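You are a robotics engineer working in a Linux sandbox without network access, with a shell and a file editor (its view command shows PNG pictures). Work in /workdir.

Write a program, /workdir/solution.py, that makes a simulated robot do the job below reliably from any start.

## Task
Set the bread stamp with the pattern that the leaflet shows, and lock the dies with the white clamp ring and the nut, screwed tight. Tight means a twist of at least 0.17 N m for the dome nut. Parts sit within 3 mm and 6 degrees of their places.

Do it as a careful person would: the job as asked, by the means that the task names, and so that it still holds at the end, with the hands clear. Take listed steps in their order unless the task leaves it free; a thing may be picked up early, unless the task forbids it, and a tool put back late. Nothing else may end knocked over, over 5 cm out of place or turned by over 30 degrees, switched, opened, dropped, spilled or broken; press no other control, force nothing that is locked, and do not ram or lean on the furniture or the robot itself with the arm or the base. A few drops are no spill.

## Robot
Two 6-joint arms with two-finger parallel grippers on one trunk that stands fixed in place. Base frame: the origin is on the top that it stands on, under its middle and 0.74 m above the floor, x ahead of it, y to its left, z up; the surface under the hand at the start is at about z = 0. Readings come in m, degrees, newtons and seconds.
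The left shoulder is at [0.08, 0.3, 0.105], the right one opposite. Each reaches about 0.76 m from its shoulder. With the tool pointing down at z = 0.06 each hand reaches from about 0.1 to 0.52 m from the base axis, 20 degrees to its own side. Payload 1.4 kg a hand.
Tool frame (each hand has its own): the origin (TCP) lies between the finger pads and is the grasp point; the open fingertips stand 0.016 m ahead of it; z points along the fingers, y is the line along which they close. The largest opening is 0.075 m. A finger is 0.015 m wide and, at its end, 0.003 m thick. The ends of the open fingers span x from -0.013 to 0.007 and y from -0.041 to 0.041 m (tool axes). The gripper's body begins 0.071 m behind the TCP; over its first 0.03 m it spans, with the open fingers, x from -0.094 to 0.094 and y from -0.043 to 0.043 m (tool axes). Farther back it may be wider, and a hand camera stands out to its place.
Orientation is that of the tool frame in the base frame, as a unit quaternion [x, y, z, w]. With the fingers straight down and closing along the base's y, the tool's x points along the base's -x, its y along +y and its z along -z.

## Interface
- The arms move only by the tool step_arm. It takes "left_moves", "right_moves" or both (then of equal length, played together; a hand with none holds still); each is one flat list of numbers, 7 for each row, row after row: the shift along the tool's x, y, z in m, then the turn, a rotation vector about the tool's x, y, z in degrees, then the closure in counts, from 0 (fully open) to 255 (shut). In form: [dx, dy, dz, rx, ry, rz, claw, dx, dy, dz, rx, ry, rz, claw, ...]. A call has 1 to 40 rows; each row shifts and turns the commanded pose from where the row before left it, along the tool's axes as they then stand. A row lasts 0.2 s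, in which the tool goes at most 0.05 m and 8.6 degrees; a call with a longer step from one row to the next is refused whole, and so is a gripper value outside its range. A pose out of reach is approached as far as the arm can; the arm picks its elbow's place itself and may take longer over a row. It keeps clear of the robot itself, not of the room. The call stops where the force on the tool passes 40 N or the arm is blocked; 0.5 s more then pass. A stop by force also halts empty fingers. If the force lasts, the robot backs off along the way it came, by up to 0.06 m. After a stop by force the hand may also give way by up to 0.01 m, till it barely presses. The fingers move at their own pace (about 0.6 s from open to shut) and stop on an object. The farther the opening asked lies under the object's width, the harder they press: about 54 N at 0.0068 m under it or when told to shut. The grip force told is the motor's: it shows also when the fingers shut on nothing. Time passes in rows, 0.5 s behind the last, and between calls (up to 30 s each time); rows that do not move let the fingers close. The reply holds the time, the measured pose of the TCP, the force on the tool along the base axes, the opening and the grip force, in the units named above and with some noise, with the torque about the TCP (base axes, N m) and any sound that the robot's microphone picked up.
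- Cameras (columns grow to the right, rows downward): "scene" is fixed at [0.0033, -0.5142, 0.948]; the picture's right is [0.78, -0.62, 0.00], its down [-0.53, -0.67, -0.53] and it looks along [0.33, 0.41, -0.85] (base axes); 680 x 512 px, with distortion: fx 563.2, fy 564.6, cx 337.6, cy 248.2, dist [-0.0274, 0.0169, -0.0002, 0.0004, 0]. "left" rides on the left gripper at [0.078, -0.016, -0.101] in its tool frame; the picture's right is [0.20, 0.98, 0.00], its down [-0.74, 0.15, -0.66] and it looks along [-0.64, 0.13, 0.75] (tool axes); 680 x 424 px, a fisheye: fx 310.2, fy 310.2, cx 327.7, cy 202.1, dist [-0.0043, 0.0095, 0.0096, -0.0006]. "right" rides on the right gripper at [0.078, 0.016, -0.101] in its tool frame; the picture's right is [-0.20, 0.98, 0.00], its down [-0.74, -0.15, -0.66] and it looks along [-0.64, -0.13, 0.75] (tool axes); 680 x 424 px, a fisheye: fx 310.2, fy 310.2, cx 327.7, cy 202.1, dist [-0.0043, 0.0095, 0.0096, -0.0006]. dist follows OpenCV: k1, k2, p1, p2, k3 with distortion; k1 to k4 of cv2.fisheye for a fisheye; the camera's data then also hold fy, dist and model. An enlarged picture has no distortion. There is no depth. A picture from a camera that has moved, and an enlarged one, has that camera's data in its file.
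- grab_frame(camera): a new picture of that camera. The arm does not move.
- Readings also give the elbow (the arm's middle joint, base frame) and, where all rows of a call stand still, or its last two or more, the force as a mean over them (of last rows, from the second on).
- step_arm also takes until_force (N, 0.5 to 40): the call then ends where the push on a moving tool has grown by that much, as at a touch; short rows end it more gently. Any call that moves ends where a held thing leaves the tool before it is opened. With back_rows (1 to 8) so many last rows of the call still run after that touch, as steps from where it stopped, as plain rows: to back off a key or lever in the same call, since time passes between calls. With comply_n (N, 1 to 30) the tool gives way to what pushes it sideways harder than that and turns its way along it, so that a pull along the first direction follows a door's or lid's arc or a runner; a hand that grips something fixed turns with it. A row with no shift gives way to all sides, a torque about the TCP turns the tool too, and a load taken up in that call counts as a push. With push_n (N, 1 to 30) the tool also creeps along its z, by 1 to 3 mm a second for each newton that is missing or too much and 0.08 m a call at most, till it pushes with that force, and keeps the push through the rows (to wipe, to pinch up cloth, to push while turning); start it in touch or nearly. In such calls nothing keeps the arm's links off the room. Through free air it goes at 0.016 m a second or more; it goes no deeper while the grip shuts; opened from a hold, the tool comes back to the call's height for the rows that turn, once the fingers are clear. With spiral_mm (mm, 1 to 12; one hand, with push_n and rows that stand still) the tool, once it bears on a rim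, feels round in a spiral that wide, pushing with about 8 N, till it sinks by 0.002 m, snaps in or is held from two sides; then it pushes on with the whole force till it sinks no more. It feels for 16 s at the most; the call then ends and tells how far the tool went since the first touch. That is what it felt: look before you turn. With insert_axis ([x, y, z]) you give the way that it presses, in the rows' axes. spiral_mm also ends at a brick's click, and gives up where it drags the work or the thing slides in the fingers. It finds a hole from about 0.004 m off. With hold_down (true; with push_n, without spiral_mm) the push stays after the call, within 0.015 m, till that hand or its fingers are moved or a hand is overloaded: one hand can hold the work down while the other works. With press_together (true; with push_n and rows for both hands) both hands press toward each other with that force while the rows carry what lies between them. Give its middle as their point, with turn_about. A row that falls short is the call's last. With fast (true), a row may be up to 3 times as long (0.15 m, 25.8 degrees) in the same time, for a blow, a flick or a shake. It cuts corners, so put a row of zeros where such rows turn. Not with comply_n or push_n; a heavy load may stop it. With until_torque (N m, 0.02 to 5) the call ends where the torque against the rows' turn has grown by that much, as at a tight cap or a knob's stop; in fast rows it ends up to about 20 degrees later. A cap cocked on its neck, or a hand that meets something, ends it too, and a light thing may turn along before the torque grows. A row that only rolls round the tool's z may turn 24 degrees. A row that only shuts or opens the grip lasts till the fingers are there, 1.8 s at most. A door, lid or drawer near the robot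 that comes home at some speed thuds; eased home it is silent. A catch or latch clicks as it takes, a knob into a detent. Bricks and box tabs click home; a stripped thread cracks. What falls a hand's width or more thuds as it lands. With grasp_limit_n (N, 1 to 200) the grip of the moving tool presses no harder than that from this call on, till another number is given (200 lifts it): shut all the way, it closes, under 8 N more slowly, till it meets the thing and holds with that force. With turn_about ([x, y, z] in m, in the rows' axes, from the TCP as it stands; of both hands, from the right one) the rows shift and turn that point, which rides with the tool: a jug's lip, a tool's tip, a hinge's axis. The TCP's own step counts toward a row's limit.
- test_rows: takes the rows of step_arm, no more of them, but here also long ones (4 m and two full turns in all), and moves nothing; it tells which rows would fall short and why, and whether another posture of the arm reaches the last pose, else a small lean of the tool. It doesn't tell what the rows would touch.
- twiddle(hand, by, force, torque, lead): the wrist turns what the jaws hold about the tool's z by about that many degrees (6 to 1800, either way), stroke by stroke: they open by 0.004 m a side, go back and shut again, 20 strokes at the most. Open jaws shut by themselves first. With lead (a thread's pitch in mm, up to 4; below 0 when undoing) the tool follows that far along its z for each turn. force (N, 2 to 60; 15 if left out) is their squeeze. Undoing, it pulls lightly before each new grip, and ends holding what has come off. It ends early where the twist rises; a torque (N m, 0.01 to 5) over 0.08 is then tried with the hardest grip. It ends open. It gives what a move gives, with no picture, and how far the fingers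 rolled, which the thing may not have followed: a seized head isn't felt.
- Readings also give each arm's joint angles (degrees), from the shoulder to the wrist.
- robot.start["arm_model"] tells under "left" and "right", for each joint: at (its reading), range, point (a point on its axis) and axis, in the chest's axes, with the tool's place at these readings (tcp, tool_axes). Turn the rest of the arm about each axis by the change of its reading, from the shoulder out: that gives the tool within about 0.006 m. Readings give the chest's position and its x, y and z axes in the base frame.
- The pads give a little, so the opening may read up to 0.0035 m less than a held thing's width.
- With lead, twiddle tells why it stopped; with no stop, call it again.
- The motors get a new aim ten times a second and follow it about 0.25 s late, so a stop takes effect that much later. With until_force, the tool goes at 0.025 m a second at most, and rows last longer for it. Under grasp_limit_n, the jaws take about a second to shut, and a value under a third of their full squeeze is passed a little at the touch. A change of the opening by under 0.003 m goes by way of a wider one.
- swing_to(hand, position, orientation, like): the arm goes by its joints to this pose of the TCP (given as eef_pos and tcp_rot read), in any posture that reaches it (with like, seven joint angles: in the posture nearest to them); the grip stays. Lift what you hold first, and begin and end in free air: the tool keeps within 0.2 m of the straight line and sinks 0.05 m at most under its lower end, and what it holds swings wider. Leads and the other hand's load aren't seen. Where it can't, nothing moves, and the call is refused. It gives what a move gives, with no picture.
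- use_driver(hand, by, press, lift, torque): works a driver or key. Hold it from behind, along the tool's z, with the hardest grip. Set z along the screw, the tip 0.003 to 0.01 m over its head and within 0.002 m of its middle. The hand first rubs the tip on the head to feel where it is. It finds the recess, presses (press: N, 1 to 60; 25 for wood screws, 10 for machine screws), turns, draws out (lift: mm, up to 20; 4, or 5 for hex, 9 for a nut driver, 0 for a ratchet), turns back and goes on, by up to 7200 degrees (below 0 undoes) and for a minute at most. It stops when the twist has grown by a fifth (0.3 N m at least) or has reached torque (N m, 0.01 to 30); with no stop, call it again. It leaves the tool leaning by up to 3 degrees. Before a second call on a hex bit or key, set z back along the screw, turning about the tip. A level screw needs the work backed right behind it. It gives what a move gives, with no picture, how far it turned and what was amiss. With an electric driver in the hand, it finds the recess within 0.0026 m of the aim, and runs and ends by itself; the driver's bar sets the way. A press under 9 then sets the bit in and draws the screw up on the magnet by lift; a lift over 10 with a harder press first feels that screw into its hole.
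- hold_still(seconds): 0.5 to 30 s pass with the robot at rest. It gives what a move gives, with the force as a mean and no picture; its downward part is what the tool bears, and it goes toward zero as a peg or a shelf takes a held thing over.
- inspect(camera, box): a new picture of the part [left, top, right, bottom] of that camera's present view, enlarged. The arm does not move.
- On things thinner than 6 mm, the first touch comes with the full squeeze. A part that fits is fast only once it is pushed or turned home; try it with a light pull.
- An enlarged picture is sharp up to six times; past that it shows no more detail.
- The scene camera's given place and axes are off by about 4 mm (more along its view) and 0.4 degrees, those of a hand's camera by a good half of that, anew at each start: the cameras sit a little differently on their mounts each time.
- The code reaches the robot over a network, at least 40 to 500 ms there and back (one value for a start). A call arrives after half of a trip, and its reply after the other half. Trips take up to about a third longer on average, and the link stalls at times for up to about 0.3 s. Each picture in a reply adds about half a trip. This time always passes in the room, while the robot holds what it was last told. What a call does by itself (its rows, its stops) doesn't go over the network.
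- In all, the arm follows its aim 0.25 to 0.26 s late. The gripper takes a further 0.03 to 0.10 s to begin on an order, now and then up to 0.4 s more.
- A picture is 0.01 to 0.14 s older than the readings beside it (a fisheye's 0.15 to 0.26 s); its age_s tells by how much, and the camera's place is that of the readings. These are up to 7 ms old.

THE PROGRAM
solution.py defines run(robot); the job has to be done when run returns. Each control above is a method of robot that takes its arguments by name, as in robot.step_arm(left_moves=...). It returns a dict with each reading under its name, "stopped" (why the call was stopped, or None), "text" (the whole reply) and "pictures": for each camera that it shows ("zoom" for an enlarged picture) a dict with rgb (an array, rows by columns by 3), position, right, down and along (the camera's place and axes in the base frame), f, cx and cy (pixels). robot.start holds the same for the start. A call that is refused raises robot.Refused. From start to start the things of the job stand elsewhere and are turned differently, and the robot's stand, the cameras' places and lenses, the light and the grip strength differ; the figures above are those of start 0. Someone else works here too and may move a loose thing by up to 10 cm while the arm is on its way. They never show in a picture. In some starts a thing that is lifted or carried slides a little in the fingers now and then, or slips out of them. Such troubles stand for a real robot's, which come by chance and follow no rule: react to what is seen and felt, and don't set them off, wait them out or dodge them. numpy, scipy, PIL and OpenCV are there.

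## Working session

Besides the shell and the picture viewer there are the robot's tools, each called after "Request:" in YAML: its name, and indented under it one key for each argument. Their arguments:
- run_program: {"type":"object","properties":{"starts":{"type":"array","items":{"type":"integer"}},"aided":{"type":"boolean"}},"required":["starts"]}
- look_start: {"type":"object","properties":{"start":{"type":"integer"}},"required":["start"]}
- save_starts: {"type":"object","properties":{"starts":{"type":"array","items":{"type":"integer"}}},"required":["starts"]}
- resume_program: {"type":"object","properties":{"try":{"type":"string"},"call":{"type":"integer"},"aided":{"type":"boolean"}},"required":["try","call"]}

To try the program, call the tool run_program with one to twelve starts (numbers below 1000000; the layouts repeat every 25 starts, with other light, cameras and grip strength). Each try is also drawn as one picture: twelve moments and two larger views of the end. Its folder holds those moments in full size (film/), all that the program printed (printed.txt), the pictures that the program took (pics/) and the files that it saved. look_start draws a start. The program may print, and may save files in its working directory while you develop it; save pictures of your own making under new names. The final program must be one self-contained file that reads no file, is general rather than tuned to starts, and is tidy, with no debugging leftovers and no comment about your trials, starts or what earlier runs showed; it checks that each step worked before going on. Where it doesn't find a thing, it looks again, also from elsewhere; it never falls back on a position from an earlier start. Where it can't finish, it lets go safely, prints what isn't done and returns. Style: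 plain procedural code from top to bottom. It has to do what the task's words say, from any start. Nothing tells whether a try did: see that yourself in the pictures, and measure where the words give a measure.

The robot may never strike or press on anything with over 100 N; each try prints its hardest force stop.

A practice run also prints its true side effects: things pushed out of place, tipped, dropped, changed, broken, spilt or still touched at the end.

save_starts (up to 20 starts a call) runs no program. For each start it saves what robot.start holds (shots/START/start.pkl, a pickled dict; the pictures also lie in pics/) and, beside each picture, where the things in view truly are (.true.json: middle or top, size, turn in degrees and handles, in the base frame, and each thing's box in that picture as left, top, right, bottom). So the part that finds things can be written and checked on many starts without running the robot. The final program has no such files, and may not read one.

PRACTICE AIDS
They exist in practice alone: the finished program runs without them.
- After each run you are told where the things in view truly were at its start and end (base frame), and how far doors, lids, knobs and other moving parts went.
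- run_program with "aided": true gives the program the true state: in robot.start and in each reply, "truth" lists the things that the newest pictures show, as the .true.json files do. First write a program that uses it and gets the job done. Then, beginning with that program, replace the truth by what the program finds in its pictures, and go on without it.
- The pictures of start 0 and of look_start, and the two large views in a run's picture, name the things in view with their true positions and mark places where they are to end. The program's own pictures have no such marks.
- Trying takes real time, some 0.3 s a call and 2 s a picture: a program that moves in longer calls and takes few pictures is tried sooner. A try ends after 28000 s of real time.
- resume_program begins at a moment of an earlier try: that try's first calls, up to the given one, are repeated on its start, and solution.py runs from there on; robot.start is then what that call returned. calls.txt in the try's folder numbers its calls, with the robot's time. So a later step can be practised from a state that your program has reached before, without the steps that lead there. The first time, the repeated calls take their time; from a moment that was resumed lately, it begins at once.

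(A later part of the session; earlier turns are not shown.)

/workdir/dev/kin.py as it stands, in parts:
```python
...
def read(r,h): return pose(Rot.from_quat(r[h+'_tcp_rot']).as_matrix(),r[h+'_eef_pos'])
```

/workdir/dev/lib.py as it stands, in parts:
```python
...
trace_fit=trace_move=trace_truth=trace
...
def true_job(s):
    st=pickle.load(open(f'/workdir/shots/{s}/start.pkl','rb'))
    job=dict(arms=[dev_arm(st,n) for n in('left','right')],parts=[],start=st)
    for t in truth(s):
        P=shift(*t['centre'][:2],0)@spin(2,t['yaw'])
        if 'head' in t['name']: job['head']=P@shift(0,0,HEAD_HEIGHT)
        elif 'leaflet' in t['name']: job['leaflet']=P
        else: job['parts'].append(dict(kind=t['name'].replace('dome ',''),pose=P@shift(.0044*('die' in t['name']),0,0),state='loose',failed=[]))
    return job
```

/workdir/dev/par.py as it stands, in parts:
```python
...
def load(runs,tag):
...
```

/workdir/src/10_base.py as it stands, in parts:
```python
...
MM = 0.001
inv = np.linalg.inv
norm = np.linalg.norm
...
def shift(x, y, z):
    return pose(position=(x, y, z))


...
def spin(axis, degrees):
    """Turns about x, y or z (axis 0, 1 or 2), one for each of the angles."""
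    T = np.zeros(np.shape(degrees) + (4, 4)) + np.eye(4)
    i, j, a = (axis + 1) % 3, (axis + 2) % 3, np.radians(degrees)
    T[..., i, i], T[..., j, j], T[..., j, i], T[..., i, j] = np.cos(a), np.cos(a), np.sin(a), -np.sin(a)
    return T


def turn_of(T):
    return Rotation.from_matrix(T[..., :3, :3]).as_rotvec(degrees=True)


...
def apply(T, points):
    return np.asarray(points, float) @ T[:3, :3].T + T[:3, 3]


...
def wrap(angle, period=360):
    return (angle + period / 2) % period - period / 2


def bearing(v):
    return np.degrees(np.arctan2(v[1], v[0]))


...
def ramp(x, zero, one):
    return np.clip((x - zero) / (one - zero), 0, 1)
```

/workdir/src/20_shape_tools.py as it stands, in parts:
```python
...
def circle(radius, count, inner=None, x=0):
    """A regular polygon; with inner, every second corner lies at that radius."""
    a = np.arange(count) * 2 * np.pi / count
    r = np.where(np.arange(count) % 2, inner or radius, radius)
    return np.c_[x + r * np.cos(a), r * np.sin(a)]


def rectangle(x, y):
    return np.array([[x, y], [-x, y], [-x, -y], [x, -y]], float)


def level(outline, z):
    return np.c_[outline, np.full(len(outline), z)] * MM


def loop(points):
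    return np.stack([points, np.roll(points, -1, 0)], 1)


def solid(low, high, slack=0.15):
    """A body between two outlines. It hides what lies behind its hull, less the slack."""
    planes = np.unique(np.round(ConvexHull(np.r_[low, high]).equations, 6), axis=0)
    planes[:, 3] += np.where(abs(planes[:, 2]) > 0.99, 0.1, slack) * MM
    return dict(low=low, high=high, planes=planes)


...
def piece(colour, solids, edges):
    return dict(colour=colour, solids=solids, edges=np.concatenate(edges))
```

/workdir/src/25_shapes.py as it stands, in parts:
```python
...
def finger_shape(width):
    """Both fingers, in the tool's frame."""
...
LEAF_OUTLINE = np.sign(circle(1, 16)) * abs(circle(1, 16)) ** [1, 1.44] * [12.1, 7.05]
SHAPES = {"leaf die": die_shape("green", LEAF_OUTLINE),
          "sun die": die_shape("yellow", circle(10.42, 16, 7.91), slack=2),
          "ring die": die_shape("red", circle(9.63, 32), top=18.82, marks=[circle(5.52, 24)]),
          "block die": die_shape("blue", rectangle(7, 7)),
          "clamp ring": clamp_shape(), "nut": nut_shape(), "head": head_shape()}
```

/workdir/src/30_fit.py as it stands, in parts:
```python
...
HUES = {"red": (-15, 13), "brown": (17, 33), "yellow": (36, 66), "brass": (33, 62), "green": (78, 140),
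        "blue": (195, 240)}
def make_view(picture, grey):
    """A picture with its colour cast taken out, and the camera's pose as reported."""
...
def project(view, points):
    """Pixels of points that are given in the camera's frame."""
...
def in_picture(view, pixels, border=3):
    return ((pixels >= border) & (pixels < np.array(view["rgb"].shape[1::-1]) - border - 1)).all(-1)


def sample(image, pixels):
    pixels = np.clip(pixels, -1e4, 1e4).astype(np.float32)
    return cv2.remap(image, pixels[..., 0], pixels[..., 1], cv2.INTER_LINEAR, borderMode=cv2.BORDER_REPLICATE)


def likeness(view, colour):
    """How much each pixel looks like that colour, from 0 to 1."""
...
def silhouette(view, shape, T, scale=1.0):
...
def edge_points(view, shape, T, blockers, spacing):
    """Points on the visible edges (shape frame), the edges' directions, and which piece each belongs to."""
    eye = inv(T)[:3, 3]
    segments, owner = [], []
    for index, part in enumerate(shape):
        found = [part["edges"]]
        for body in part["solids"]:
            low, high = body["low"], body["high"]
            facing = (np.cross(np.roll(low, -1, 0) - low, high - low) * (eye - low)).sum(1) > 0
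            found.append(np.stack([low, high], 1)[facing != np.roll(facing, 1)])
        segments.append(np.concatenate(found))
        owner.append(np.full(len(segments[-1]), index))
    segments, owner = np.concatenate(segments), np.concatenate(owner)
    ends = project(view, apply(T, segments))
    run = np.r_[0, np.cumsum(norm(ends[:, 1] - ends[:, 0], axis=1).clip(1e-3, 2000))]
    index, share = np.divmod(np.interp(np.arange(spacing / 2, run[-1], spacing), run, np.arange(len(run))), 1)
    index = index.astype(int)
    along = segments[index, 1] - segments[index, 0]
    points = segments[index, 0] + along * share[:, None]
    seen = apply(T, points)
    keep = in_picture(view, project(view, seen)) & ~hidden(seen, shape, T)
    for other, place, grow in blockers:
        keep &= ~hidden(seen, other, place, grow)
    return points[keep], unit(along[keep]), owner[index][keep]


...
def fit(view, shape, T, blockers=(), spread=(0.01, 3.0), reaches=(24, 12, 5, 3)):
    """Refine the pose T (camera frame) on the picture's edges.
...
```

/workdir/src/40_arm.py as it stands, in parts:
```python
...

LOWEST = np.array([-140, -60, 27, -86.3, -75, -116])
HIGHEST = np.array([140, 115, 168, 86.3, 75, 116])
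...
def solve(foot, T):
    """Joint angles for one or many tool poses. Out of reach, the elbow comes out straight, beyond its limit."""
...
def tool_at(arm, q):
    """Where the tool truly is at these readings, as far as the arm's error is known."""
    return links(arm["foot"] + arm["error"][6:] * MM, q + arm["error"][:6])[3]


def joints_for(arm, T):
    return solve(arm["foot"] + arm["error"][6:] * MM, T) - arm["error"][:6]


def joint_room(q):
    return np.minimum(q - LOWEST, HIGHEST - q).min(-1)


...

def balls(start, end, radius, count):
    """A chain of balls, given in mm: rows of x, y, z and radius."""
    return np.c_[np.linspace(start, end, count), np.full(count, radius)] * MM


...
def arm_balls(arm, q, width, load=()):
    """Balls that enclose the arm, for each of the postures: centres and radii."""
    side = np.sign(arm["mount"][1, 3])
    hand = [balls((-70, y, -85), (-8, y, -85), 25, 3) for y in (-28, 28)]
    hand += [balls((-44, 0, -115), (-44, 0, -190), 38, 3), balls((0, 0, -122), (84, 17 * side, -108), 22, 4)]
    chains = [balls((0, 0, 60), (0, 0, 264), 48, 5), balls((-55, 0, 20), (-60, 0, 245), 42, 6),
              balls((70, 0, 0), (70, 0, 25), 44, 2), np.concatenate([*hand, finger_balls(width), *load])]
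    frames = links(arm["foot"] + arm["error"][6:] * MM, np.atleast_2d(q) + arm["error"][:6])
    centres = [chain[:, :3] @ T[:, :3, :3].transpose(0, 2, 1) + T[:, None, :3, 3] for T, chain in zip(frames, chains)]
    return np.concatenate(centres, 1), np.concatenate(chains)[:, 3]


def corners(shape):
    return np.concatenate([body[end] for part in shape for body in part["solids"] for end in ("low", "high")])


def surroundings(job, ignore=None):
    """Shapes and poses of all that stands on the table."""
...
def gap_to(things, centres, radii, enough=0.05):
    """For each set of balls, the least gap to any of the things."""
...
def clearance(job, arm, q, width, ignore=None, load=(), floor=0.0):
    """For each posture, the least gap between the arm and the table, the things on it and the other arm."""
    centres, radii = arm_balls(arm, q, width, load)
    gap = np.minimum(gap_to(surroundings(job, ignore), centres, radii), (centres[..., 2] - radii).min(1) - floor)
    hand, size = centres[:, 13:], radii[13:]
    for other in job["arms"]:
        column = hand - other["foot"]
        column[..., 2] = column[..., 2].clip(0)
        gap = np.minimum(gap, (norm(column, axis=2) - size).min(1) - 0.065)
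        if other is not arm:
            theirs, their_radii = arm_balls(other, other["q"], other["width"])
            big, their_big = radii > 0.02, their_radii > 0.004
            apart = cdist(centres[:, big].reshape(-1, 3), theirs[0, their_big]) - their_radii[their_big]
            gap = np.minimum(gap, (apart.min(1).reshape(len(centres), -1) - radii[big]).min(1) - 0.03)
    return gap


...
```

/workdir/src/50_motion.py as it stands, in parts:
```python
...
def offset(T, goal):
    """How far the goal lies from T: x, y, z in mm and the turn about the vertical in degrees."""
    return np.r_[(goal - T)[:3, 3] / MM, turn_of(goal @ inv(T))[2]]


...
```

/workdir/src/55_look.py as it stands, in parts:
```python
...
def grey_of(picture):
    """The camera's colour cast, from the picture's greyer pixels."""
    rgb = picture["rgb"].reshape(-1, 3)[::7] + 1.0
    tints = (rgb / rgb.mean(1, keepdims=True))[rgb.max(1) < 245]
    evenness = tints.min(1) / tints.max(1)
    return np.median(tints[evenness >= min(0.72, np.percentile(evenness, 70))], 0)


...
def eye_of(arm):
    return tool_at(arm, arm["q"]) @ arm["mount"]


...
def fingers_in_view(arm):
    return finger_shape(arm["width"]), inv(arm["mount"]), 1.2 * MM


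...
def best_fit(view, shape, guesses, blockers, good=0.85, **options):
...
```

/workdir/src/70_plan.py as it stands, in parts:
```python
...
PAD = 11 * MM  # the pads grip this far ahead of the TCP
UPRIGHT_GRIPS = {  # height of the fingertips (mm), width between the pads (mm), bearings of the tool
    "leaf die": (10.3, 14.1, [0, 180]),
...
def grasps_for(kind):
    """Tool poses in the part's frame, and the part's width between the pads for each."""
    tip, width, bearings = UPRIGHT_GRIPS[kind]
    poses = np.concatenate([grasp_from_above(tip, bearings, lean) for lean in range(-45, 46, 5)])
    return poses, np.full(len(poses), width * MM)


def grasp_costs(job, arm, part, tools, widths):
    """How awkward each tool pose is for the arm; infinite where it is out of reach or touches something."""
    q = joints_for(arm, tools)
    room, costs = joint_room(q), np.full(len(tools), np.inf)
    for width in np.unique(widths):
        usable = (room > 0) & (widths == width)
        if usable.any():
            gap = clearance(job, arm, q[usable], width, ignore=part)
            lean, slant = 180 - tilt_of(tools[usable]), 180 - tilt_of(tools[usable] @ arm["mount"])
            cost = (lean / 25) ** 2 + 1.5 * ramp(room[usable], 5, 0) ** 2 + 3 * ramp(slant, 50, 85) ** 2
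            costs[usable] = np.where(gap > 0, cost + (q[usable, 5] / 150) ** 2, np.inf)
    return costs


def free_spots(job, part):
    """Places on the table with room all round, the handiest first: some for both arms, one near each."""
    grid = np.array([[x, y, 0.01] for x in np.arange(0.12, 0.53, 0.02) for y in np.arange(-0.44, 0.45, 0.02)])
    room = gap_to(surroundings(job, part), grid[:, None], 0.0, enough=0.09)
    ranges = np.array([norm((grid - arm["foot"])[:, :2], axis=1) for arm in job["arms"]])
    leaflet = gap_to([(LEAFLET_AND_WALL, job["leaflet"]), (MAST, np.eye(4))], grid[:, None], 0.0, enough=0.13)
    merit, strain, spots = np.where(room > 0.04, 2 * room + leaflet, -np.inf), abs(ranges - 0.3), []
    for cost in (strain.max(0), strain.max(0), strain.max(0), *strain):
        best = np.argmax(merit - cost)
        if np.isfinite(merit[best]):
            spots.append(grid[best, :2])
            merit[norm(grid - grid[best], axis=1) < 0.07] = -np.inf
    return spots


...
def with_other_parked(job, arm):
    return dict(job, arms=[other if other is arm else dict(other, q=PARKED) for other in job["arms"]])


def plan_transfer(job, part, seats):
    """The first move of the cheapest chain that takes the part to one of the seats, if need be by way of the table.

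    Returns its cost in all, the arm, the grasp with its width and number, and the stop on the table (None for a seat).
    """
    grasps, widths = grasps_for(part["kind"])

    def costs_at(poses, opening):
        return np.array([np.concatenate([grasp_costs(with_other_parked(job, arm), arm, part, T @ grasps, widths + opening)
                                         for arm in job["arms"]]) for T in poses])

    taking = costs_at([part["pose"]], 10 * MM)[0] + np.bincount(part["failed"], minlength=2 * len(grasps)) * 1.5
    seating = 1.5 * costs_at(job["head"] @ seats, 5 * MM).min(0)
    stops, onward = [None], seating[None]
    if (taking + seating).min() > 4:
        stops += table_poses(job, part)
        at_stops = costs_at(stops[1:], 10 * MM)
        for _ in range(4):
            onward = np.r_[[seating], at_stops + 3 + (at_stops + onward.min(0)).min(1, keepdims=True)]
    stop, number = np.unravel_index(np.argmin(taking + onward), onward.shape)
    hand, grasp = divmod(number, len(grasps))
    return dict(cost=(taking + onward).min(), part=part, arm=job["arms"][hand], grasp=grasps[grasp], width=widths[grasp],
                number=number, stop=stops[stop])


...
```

```bash
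cd /workdir/dev; cat > p2.py <<'E'
from lib import *
for s,kind in ((2,'leaf die'),(6,'leaf die'),(7,'leaf die'),(21,'leaf die'),(5,'nut'),(7,'nut'),(15,'sun die'),(1,'sun die')):
    job=true_job(s)
    for p in job['parts']:
        if p['kind']!=kind: continue
        G,W=grasps_for(kind); o=[]; best=np.inf
        for a in job['arms']:
            q=joints_for(a,p['pose']@G); ok=joint_room(q)>0; v=p['pose'][:3,3]-a['foot']
            gap=clearance(with_other_parked(job,a),a,q,W[0]+.01,ignore=p)
            best=min(best,grasp_costs(with_other_parked(job,a),a,p,p['pose']@G,W+.01).min())
            o.append((a['name'][0],round(float(norm(v[:2])),2),int(wrap(bearing(p['pose'][:,0])-bearing(v))),int(ok.sum()),int(gap[ok].max()*1000) if ok.any() else None))
        if best>1.5: print(s,kind,p['pose'][:2,3]*100,'head',(inv(job['head'])@p['pose'])[:2,3]*100,'leaf',(inv(job['leaflet'])@p['pose'])[:2,3]*100,int(bearing((inv(job['leaflet'])@p['pose'])[:,0])),o)
I=[cv2.imread(f'/workdir/shots/{s}/pics/000_scene.png') for s in (5,7,21,2)]
cv2.imwrite('a.jpg',np.vstack([np.hstack(I[:2]),np.hstack(I[2:])]))
E
python p2.py
```

```text
2 leaf die [ 55.7 -12.7] head [ 0.7 11.7] leaf [ -4.2 -14.8] -162 [('l', 0.65, 148, 0, None), ('r', 0.53, 88, 0, None)]
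7 leaf die [73.3  8.7] head [36.3 -0.3] leaf [ 36.3 -29.2] -9 [('l', 0.71, 8, 0, None), ('r', 0.78, -38, 0, None)]
21 leaf die [67.2 17.2] head [-36.6   6.3] leaf [-29.8 -18.3] -133 [('l', 0.62, 104, 0, None), ('r', 0.77, 55, 0, None)]
5 nut [ 76.2 -33.9] head [40.8  0.9] leaf [ 40.5 -25.4] 149 [('l', 0.95, 145, 0, None), ('r', 0.7, 106, 0, None)]
7 nut [64.   3.2] head [27.  -5.8] leaf [ 27.  -34.7] 162 [('l', 0.64, -173, 6, 6), ('r', 0.67, 132, 0, None)]
15 sun die [66.2 12.5] head [-24.5  22.2] leaf [-36.9  -5.2] -101 [('l', 0.63, -176, 4, 10), ('r', 0.74, 131, 0, None)]
1 sun die [62.3  9.2] head [-27.5   8.5] leaf [-26.3 -20. ] -154 [('l', 0.6, 88, 6, 10), ('r', 0.69, 33, 0, None)]
```

View /workdir/dev/a.jpg

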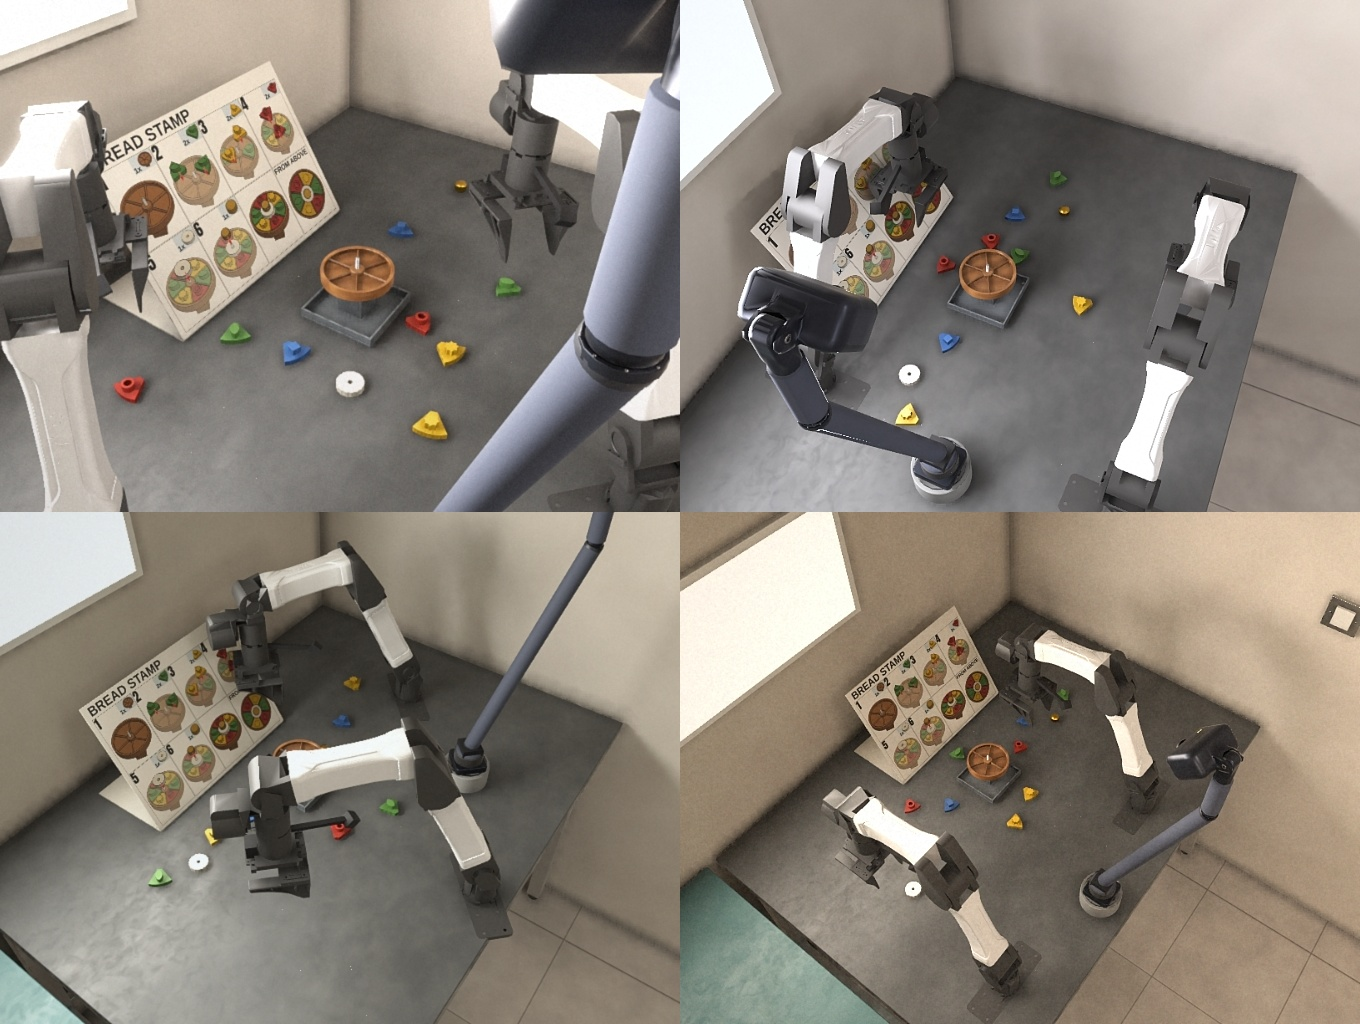

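```bash
cd /workdir/dev; cat > p3.py <<'E'
from lib import *
job=true_job(4); job['parts']=[]; job['head']=job['leaflet']=None; a=job['arms'][1]
for D in np.arange(.58,.76,.02):
    out=[]
    for sw in (0,10,-10,20,-20,30,-30,40,-40,50,-50):
        best=None
        for lean in sorted(range(-60,61,5),key=abs):
            T=shift(.06+D,-.3,.017)@spin(2,np.arange(0,360,5))@spin(0,sw)@spin(1,180+lean)@shift(0,0,-PAD)
            q=joints_for(a,T); ok=joint_room(q)>0
            if ok.any():
                g=clearance(job,a,q[ok],0.)
                if g.max()>0: b=wrap(np.arange(0,360,5)[ok][g>0]); best=(lean,int(b.min()),int(b.max())); break
        out.append(f'{sw}:{best}' if best else '')
    print(round(D,2),*out)
E
python p3.py
```

```text
0.58 0:(-30, -35, 35) 10:(10, -120, -115) -10:(10, 115, 120) 20:(0, -115, -80) -20:(0, 80, 115) 30:(0, -115, -55) -30:(0, 55, 115) 40:(0, -120, -45) -40:(0, 45, 120) 50:(0, -120, -40) -50:(0, 40, 120)
0.6 0:(-35, -30, 30) 10:(20, -120, -120) -10:(20, 120, 120) 20:(0, -115, -100) -20:(0, 100, 115) 30:(0, -115, -65) -30:(0, 65, 115) 40:(0, -120, -50) -40:(0, 50, 120) 50:(0, -120, -45) -50:(0, 45, 120)
0.62 0:(-35, -5, 5) 10:(30, -120, -120) -10:(30, 120, 120) 20:(10, -120, -115) -20:(10, 115, 120) 30:(0, -115, -75) -30:(0, 75, 115) 40:(0, -120, -60) -40:(0, 60, 120) 50:(0, -120, -50) -50:(0, 50, 120)
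0.64 0:(-40, -10, 10) 10:(-40, -35, 0) -10:(-40, 0, 35) 20:(20, -120, -120) -20:(20, 120, 120) 30:(0, -115, -95) -30:(0, 95, 115) 40:(0, -120, -65) -40:(0, 65, 120) 50:(0, -120, -55) -50:(0, 55, 120)
0.66 0:(-45, -10, 10) 10:(-45, -30, 5) -10:(-45, -5, 30) 20:(-40, -45, -15) -20:(-40, 15, 45) 30:(10, -120, -115) -30:(10, 115, 120) 40:(0, -120, -75) -40:(0, 75, 120) 50:(0, -120, -60) -50:(0, 60, 120)
0.68 0:(-50, -10, 10) 10:(-50, -30, 5) -10:(-50, -5, 30) 20:(-45, -40, -15) -20:(-45, 15, 40) 30:(25, -125, -120) -30:(25, 120, 125) 40:(0, -120, -90) -40:(0, 90, 120) 50:(0, -120, -70) -50:(0, 70, 120)
0.7    20:(-50, -30, -20) -20:(-50, 20, 30) 30:(-45, -50, -25) -30:(-45, 25, 50) 40:(10, -120, -115) -40:(10, 115, 120) 50:(0, -120, -80) -50:(0, 80, 120)
0.72      30:(-55, -45, -10)  40:(25, -125, -125) -40:(25, 125, 125) 50:(0, -115, -95) -50:(0, 95, 115)
0.74        40:(-55, -45, -25)  50:(20, -130, -125) -50:(20, 125, 130)
0.76          50:(-55, -40, -40) 
```

```bash
cd /workdir/dev; cat > p4.py <<'E'
from lib import *
import kin
L=[l for l in pickle.load(open('../runs/008_start4/log.pkl','rb')) if l['tag']=='side']
job=true_job(4); left,right=job['arms']; left['error']=np.array([-0.4,-0.3,0.5,-1.1,-1.8,-1.4,-4.,-1.4,-0.6]); right['error']=np.array([0.4,-0.1,-0.5,-4.7,0.1,-1.5,-19.3,-0.1,1.5])
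right['mount']=inv(inv(right['mount'])@shift(.0007,-.0015,-.0017))
I=[]
for l in L[:2]:
    v=make_view(l['pic'],np.ones(3)); right['q']=solve(right['foot'],v['pose']@inv(right['told_mount'])); left['q']=solve(left['foot'],kin.read(l['r'],'left'))
    E=eye_of(right); T0=inv(E)@tool_at(left,left['q']); T,sh=fit(v,finger_shape(.075),T0,[fingers_in_view(right)],(.004,.5)); print(sh,(T-T0)[:3,3]*1000)
    im=cv2.resize((255*(v['rgb'][:,:,::-1]/255)**.55).astype(np.uint8),None,fx=1.3,fy=1.3)
    C,R=arm_balls(left,left['q'],.075); C=apply(T@inv(T0)@inv(E),C[0])
    for c,r in zip(C,R): cv2.circle(im,tuple((project(v,c)*1.3).astype(int)),int(1.3*r*v['f']/c[2]),(0,255,255),1,cv2.LINE_AA)
    cv2.circle(im,tuple((project(v,(T@left['mount'])[:3,3])*1.3).astype(int)),3,(0,0,255),-1)
    I.append(im[100:850,60:780])
cv2.imwrite('a.jpg',np.hstack(I))
E
python p4.py
```

```text
0.7275090322677862 [2.5 3.1 0.5]
0.6059000674928532 [ 1.2  5.1 -0.4]
```

View /workdir/dev/a.jpg

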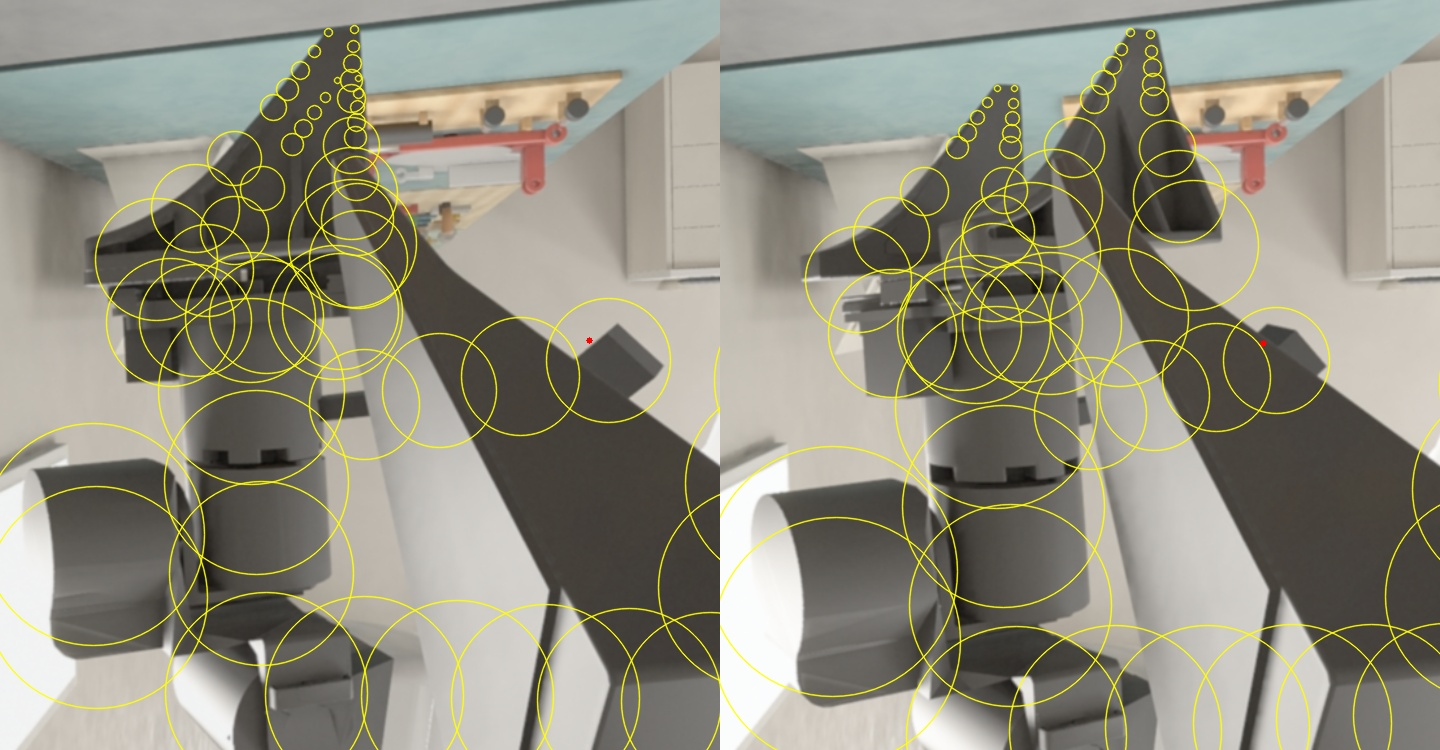

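```bash
cd /workdir
python - <<'E'
s=open('src/40_arm.py').read()
s=s.replace('''    side = np.sign(arm["mount"][1, 3])\n''','''    camera = apply(arm["mount"], [0, 0, -0.015]) / MM\n''').replace("balls((0, 0, -122), (84, 17 * side, -108), 22, 4)","balls((0, 0, -125), camera, 15, 5)")
s=s.replace("[-140, -60, 27,","[-140, -60, 23,")
open('src/40_arm.py','w').write(s)
s=open('src/70_plan.py').read()
a=s.index("UPRIGHT_GRIPS = "); b=s.index("def grasp_costs")
s=s[:a]+'''GRIPS = {  # height of the fingertips (mm), outline between the pads (mm), bearings of the tool
    "leaf die": (10.3, LEAF_OUTLINE, np.arange(0, 360, 15)),
    "sun die": (10.3, circle(10.42, 8), np.arange(0, 360, 22.5)),
    "ring die": (10.3, circle(9.63, 32), np.arange(0, 360, 22.5)),
    "clamp ring": (3.5, circle(20, 16), np.arange(11.25, 360, 22.5)),
    "nut": (5.5, circle(12, 20), np.arange(9, 360, 18))}


def grasp_from_above(tip, bearings, lean, sway=0):
    """Tool poses on a part's z axis, with the fingers' lowest corner at tip (mm).

    The tool leans about the line of closing, and that line slopes by sway.
    """
    height = tip + 5 * np.cos(np.radians(lean)) + 6 * abs(np.sin(np.radians(lean))) + 0.22 * abs(sway)
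    return shift(0, 0, height * MM) @ spin(2, bearings) @ spin(0, sway) @ spin(1, 180 + lean) @ shift(0, 0, -PAD)


def grasps_for(kind):
    """Tool poses in the part's frame; for each, the part's width between the pads and a cost for a poorer hold."""
    tip, outline, bearings = GRIPS[kind]
    widths = np.ptp(spin(2, bearings)[:, :2, 1] @ outline.T, axis=1).round()
    styles = [(tip, lean, 0) for lean in range(-45, 46, 5)]
    styles += [(max(tip, 8.5 * (kind == "nut")), lean, sway) for lean in (-45, -50, -54, -58) for sway in (0, -10, 10, -20, 20)]
    poses = [grasp_from_above(tip, bearings, lean, sway) for tip, lean, sway in styles]
    flaws = [abs(sway) / 4 + np.minimum((widths - widths.min()) / 2, 1.5) for _, _, sway in styles]
    return np.concatenate(poses), np.tile(widths * MM, len(styles)), np.concatenate(flaws)


'''+s[b:]
s=s.replace("UPRIGHT_GRIPS","GRIPS").replace("grasps, widths = grasps_for","grasps, widths, flaws = grasps_for")
s=s.replace("T @ grasps, widths + opening)\n                                         for arm","T @ grasps, widths + opening)\n                                         + flaws / 2 for arm")
s=s.replace('''    room = gap_to(surroundings(job, part)''','''    table = ConvexHull(job["table"]).equations
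    grid = grid[(grid[:, :2] @ table[:, :2].T + table[:, 2]).max(1) < 0]
    room = gap_to(surroundings(job, part)''')
open('src/70_plan.py','w').write(s)
s=open('dev/lib.py').read()
s=s.replace("    return job\n","    job['table']=[p['pose'][:2,3] for p in job['parts']]+[a['foot'][:2] for a in job['arms']]+[job['leaflet'][:2,3]]\n    return job\n")
open('dev/lib.py','w').write(s)
E
cat > src/60_survey.py <<'E'
# ---------------------------------------------------------------- finding things on the table

CELL = 4 * MM
TABLE_GRID = np.stack(np.meshgrid(np.arange(-0.2, 1.0, CELL), np.arange(-0.9, 0.9, CELL), indexing="ij"), -1)


def open_pixels(job, view):
    """1 where the picture shows neither the robot nor the leaflet."""
    mask, back = np.ones(view["rgb"].shape[:2], np.float32), inv(view["pose"])
    for arm in job["arms"]:
        centres, radii = arm_balls(arm, arm["q"], arm["width"])
        centres = apply(back, centres[0])
        if norm((back @ eye_of(arm))[:3, 3]) < 0.02:
            mask[silhouette(view, finger_shape(arm["width"]), inv(arm["mount"])) > 0] = 0
            centres = centres[:LINK_BALLS]
        for centre, radius in zip(centres, radii):
            if centre[2] > 2 * radius:
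                cv2.circle(mask, project(view, centre).astype(int).tolist(), int(0.75 * view["f"] * radius / norm(centre)), 0, -1)
    if job["leaflet"] is not None and apply(back @ job["leaflet"], corners(LEAFLET))[:, 2].min() > 0.03:
        mask[silhouette(view, LEAFLET, back @ job["leaflet"]) > 0] = 0
    return mask


def from_above(view, images, height, grid):
    """The images as they lie on a level plane at that height; 0 outside the view."""
    seen = apply(inv(view["pose"]), np.dstack([grid, np.full(grid.shape[:2], height)]))
    pixels = project(view, seen)
    inside = in_picture(view, pixels) & (seen[..., 2] > 0.02)
    return [sample(image, pixels) * inside for image in images]


def disc(radius, hole=-1):
    r = np.hypot(*np.ogrid[-int(radius):int(radius) + 1, -int(radius):int(radius) + 1])
    kernel = ((r <= radius) & (r > hole)).astype(np.float32)
    return kernel / kernel.sum()


def spots(job, view, colour, radius, height):
    """Places where a patch of that colour and size seems to lie at that height, the clearest first."""
    like, free, value = from_above(view, [likeness(view, colour if colour in HUES else "grey"), open_pixels(job, view),
                                          view["hsv"][..., 2]], height, TABLE_GRID)
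    if colour == "white":
        usual = cv2.medianBlur((value * 200).clip(0, 255).astype(np.uint8), 23) / 200
        like = like * ramp(value / (usual + 0.02), 1.03, 1.35).astype(np.float32)
    inside, outside = ((cv2.filter2D(like * free, -1, kernel) + rest) / (cv2.filter2D(free, -1, kernel) + 0.3)
                       for kernel, rest in ((disc(radius / CELL), 0), (disc(2.4 * radius / CELL, 1.6 * radius / CELL), 0.03)))
    score = inside - 1.5 * outside
    score[np.min([norm(TABLE_GRID - arm["foot"][:2], axis=2) for arm in job["arms"]], 0) > 0.8] = 0
    found = []
    while len(found) < 4 and score.max() > 0.2:
        found.append(np.r_[TABLE_GRID[np.unravel_index(score.argmax(), score.shape)], height])
        score[norm(TABLE_GRID - found[-1][:2], axis=2) < 1.8 * radius] = 0
    return found


def on_level(eye, T, height, centre=(0, 0, 0)):
    """The pose T (camera frame), slid along the line of sight till its centre is at that height, and set level."""
    seen = eye @ T
    ray = apply(seen, centre) - eye[:3, 3]
    place = eye[:3, 3] + ray * (height - eye[2, 3]) / ray[2]
    return shift(*place) @ spin(2, bearing(seen[:, 0])) @ shift(*-np.array(centre))


# ---------------------------------------------------------------- the leaflet

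SHEET = shift(0, -0.0965, 0.005) @ spin(0, 60)  # x to the right and y up the page, from the middle of its lower edge
PANELS = np.array([-152, -51, 50, 150.5])  # mm; two rows of four pictures
PANEL_ROWS = (190, 63)
TOP_VIEW = (150.3, 63.3)


def on_sheet(points):
    return apply(SHEET, level(np.array(points, float), 0))


def leaflet_shape():
    page = rectangle(210, 148.5) + [0, 148.5]
    frames = [rectangle(50, 65) + [x, y] for x in (-151.5, -50.5, 50.2, 151) for y in (202, 70.5)]
    edges = [loop(on_sheet(outline)) for outline in [page, circle(45.2, 36) + TOP_VIEW, *frames]]
    return [piece("paper", [solid(on_sheet(page) + [0, 0.003, 0], on_sheet(page), slack=1)], edges)]


LEAFLET = leaflet_shape()


def leaflet_guesses(job, view):
    """Poses at which two rows of coloured pictures on pale paper would explain the view, the best first."""
    between = np.r_[PANELS - 50, 201]
    rows = [(y, np.r_[PANELS - 27, PANELS + 27], 1) for y in PANEL_ROWS]
    rows += [(y, between, 0) for y in (225, 148, 103, 15)] + [(250, PANELS - 15, 0), (282, np.arange(20, 200, 40), 0)]
    grid, rgb = TABLE_GRID[::2, ::2], cv2.GaussianBlur(view["rgb"], (0, 0), 1)
    images = [np.sqrt(rgb.min(2) / 255), ramp(view["hsv"][..., 1], 0.1, 0.4), open_pixels(job, view)]
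    maps = []
    for y, _, _ in rows:
        pale, coloured, free = from_above(view, images, on_sheet([[0, y]])[0, 2], grid)
        maps.append(cv2.blur(np.dstack([free, coloured * free, pale * free, pale * pale * free]).astype(np.float32), (2, 2)))
    guesses = []
    for heading in range(-180, 180, 5):
        sums = np.zeros((2, *maps[0].shape), np.float32)
        for (y, xs, inked), layer in zip(rows, maps):
            for point in apply(spin(2, heading), on_sheet([[x, y] for x in xs])):
                sums[inked] += np.roll(layer, -np.round(point[:2] / (2 * CELL)).astype(int), (0, 1))
        count = sums[..., 0] + 1e-3
        coloured, pale, square = (sums[..., k] / count for k in (1, 2, 3))
        score = coloured[1] - coloured[0] + 2 * (pale[0] - pale[1]) - 2 * np.sqrt(abs(square[0] - pale[0] ** 2))
        score *= np.sqrt(count[0] * count[1]) / (np.sqrt(count[0] * count[1]) + 8)
        best = np.unravel_index(score.argmax(), score.shape)
        guesses.append((score[best], shift(*grid[best], 0) @ spin(2, heading)))
    return [T for _, T in sorted(guesses, key=lambda guess: -guess[0])[:6]]


def find_leaflet(job, view):
    guesses = [inv(view["pose"]) @ T for T in leaflet_guesses(job, view)]
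    view = dict(view, open=open_pixels(job, view))
    T, share = best_fit(view, LEAFLET, guesses, (), spread=(0.01, 2), reaches=(10, 5, 3))
    trace_fit("leaflet", view, LEAFLET, T, (), share, (view["pose"] @ T)[:3, 3] / MM, turn_of(view["pose"] @ T))
    if share > 0.55:
        job["leaflet"] = on_level(view["pose"], T, 0.13, (0, -0.02, 0.13))
    return share


E
python - <<'E'
s=open('src/30_fit.py').read()
s=s.replace('''    for other, place, grow in blockers:
        keep &=''','''    if "open" in view and len(seen):
        keep &= sample(view["open"], project(view, seen)[None])[0] > 0.5
    for other, place, grow in blockers:
        keep &=''')
open('src/30_fit.py','w').write(s)
s=open('src/40_arm.py').read()
s=s.replace("centres[:, 13:], radii[13:]","centres[:, LINK_BALLS:], radii[LINK_BALLS:]").replace("def balls(start","LINK_BALLS = 13  # so many of an arm's balls come before those of its hand\n\n\ndef balls(start")
open('src/40_arm.py','w').write(s)
E
cat > dev/s1.py <<'E'
from lib import *
for s in range(int(sys.argv[1]),40,2):
    job=true_job(s); L,H,P=job['leaflet'],job['head'],job['parts']; job.update(leaflet=None,head=None,parts=[]); t=time.time()
    p=job['start']['pictures']['scene']; v=make_view(p,grey_of(p)); sh=find_leaflet(job,v)
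    o=f"{s} {sh:.2f} {offset(L,job['leaflet'])[[0,1,3]].round() if job['leaflet'] is not None else None}"
    job['leaflet']=L; op=open_pixels(job,v)
    def vis(X): u=project(v,apply(inv(v['pose']),X)); return bool(in_picture(v,u)) and sample(op,u[None,None])[0,0]>.5
    S=spots(job,v,'brown',.05,.078); o+=f" head {[int(norm(x-H[:3,3])*1000) for x in S]}{'' if vis(H[:3,3]) else 'hid'}"
    for kind,r in (('leaf die',.019),('sun die',.019),('ring die',.019),('block die',.019),('clamp ring',.019),('nut',.012)):
        S=spots(job,v,SHAPES[kind][0]['colour'],r,.01); X=[q['pose'][:3,3]+[0,0,.01] for q in P if q['kind']==kind]
        miss=sum(vis(x) and not any(norm(x-y)<.035 for y in S) for x in X); fp=sum(not any(norm(q['pose'][:3,3]-y)<.04 for q in P) for y in S)
        if miss or fp: o+=f' {kind[:4]} miss{miss} fp{fp}'
    print(o,round(time.time()-t,1))
E
cd dev; export OMP_NUM_THREADS=1; (python s1.py 0 > /tmp/a.txt & python s1.py 1 > /tmp/b.txt; wait); cat /tmp/a.txt /tmp/b.txt | sort -n; (python p1.py -5 > /tmp/a.txt & python p1.py 3 > /tmp/b.txt; wait); grep -hE "XXX|^(2|5|7|21) " /tmp/a.txt /tmp/b.txt
```

```text
0 0.79 [ 7. -1.  1.] head [6] leaf miss1 fp0 sun  miss1 fp2 clam miss0 fp3 nut miss0 fp2 0.7
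1 0.66 [1. 5. 2.] head []hid bloc miss0 fp2 clam miss0 fp3 0.6
2 0.75 [ 1.  2. -0.] head [8] bloc miss0 fp2 clam miss0 fp3 0.6
3 0.79 [21. -5. -2.] head [5] bloc miss0 fp2 clam miss0 fp3 0.6
4 0.83 [16. 11. -0.] head [12] ring miss1 fp0 bloc miss0 fp2 clam miss0 fp3 0.7
5 0.78 [5. 5. 0.] head [11] bloc miss0 fp2 clam miss0 fp3 0.7
6 0.73 [-1. -4.  0.] head [20] bloc miss0 fp2 clam miss0 fp3 0.6
7 0.59 [2. 7. 0.] head [15] bloc miss0 fp1 clam miss0 fp3 0.6
8 0.79 [-10.   8.   0.] head [28] clam miss0 fp3 nut miss1 fp0 0.6
9 0.77 [13.  5. -1.] head [7] clam miss0 fp3 0.6
10 0.68 [ 5. -9.  1.] head [13] bloc miss0 fp2 clam miss0 fp3 0.6
11 0.76 [-3. -4. -0.] head [16] bloc miss0 fp2 clam miss0 fp3 0.6
12 0.75 [ 15. -14.  -1.] head [9] ring miss1 fp0 bloc miss0 fp2 clam miss0 fp3 0.6
13 0.84 [13. -1.  2.] head [9] bloc miss0 fp2 clam miss0 fp3 0.7
14 0.69 [ 16. -15.  -0.] head [9] bloc miss0 fp2 clam miss0 fp3 0.6
15 0.72 [  7. -27.   1.] head [36] sun  miss0 fp1 bloc miss0 fp2 clam miss0 fp3 nut miss0 fp1 0.6
16 0.81 [2. 3. 0.] head [9] bloc miss0 fp1 clam miss0 fp3 0.6
17 0.71 [19. 10.  1.] head [14] bloc miss1 fp3 clam miss0 fp3 0.6
18 0.71 [10. -6. -1.] head [8] bloc miss0 fp3 clam miss0 fp3 0.6
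19 0.69 [ 7. -2.  2.] head [20] sun  miss0 fp1 clam miss1 fp4 nut miss0 fp1 0.7
20 0.72 [ 0. -5.  3.] head []hid clam miss0 fp3 nut miss0 fp1 0.6
21 0.73 [-0.  2.  0.] head [22]hid bloc miss1 fp3 clam miss0 fp3 0.7
22 0.79 [-2.  4.  1.] head [13] bloc miss0 fp2 clam miss1 fp4 0.6
23 0.72 [0. 2. 0.] head [19] bloc miss0 fp2 clam miss0 fp3 0.7
24 0.67 [  0. -17.  -1.] head [24] bloc miss0 fp3 clam miss0 fp3 0.7
25 0.75 [8. 4. 0.] head [6] bloc miss1 fp2 clam miss0 fp3 0.6
26 0.77 [-2. 13.  0.] head [21] clam miss0 fp3 0.7
27 0.71 [ 16. -34.   0.] head [20] bloc miss0 fp3 clam miss0 fp3 nut miss0 fp1 0.7
28 0.78 [-4.  1. -2.] head [22] bloc miss0 fp2 clam miss0 fp3 0.7
29 0.71 [ 20. -49.  -0.] head [28, 1021] leaf miss0 fp1 sun  miss0 fp1 bloc miss0 fp3 clam miss0 fp4 nut miss0 fp3 0.6
30 0.79 [ 1. -3.  1.] head [11] bloc miss0 fp1 clam miss0 fp3 0.6
31 0.78 [ 6.  6. -0.] head [14] bloc miss0 fp2 clam miss1 fp4 0.6
32 0.71 [ 2.  3. -1.] head [12] clam miss0 fp3 0.6
33 0.82 [ 8.  1. -0.] head [11] ring miss1 fp0 bloc miss0 fp1 clam miss0 fp3 0.6
34 0.82 [-6.  2.  0.] head [19] bloc miss0 fp2 clam miss0 fp3 0.6
35 0.75 [ 4. -9. -0.] head [15] bloc miss0 fp2 clam miss0 fp3 0.6
36 0.71 [11.  4.  1.] head [8] bloc miss1 fp2 clam miss0 fp3 nut miss1 fp0 0.7
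37 0.72 [-4. -2.  2.] head [26] bloc miss1 fp3 clam miss0 fp3 0.6
38 0.81 [  7. -10.   0.] head [13] clam miss0 fp3 0.7
39 0.74 [11. -6.  0.] head [7] bloc miss0 fp2 clam miss0 fp3 0.7
2 10 [50, 50] R0 R20 R10 R10 R15 L20R5 L0R10 R15 | ('r', 120.0, 15) 23
5 10 [5, 50] R20 L25 R20 R15 L25 R15 R20 R60R20 | ('r', 105.0, 25) 28
7 10 [2, 50] L15 L60L0 L5 R15 L0 L10 L5 L45 | ('l', 180.0, 5) 20
21 10 [50, 7] R5 L45 R5 L25 R10 L10 L20 R10 | ('r', 142.5, 15) 20
2 10 [50, 50] R0 R15 R5 R0 R10 L5R0 L0R5 R5 | ('r', 180.0, 5) 14
5 10 [5, 50] R15 L20 R10 R5 R15 L0R5 R5 R54 | ('r', 135.0, 20) 17
7 10 [2, 50] L0 L55L0 L0 R10 L0 L0 L0 L40 | ('l', 180.0, 0) 20
21 10 [50, 7] R5 L35 R0 L20 R0 L0 L20 R10 | ('r', 180.0, 0) 20
```

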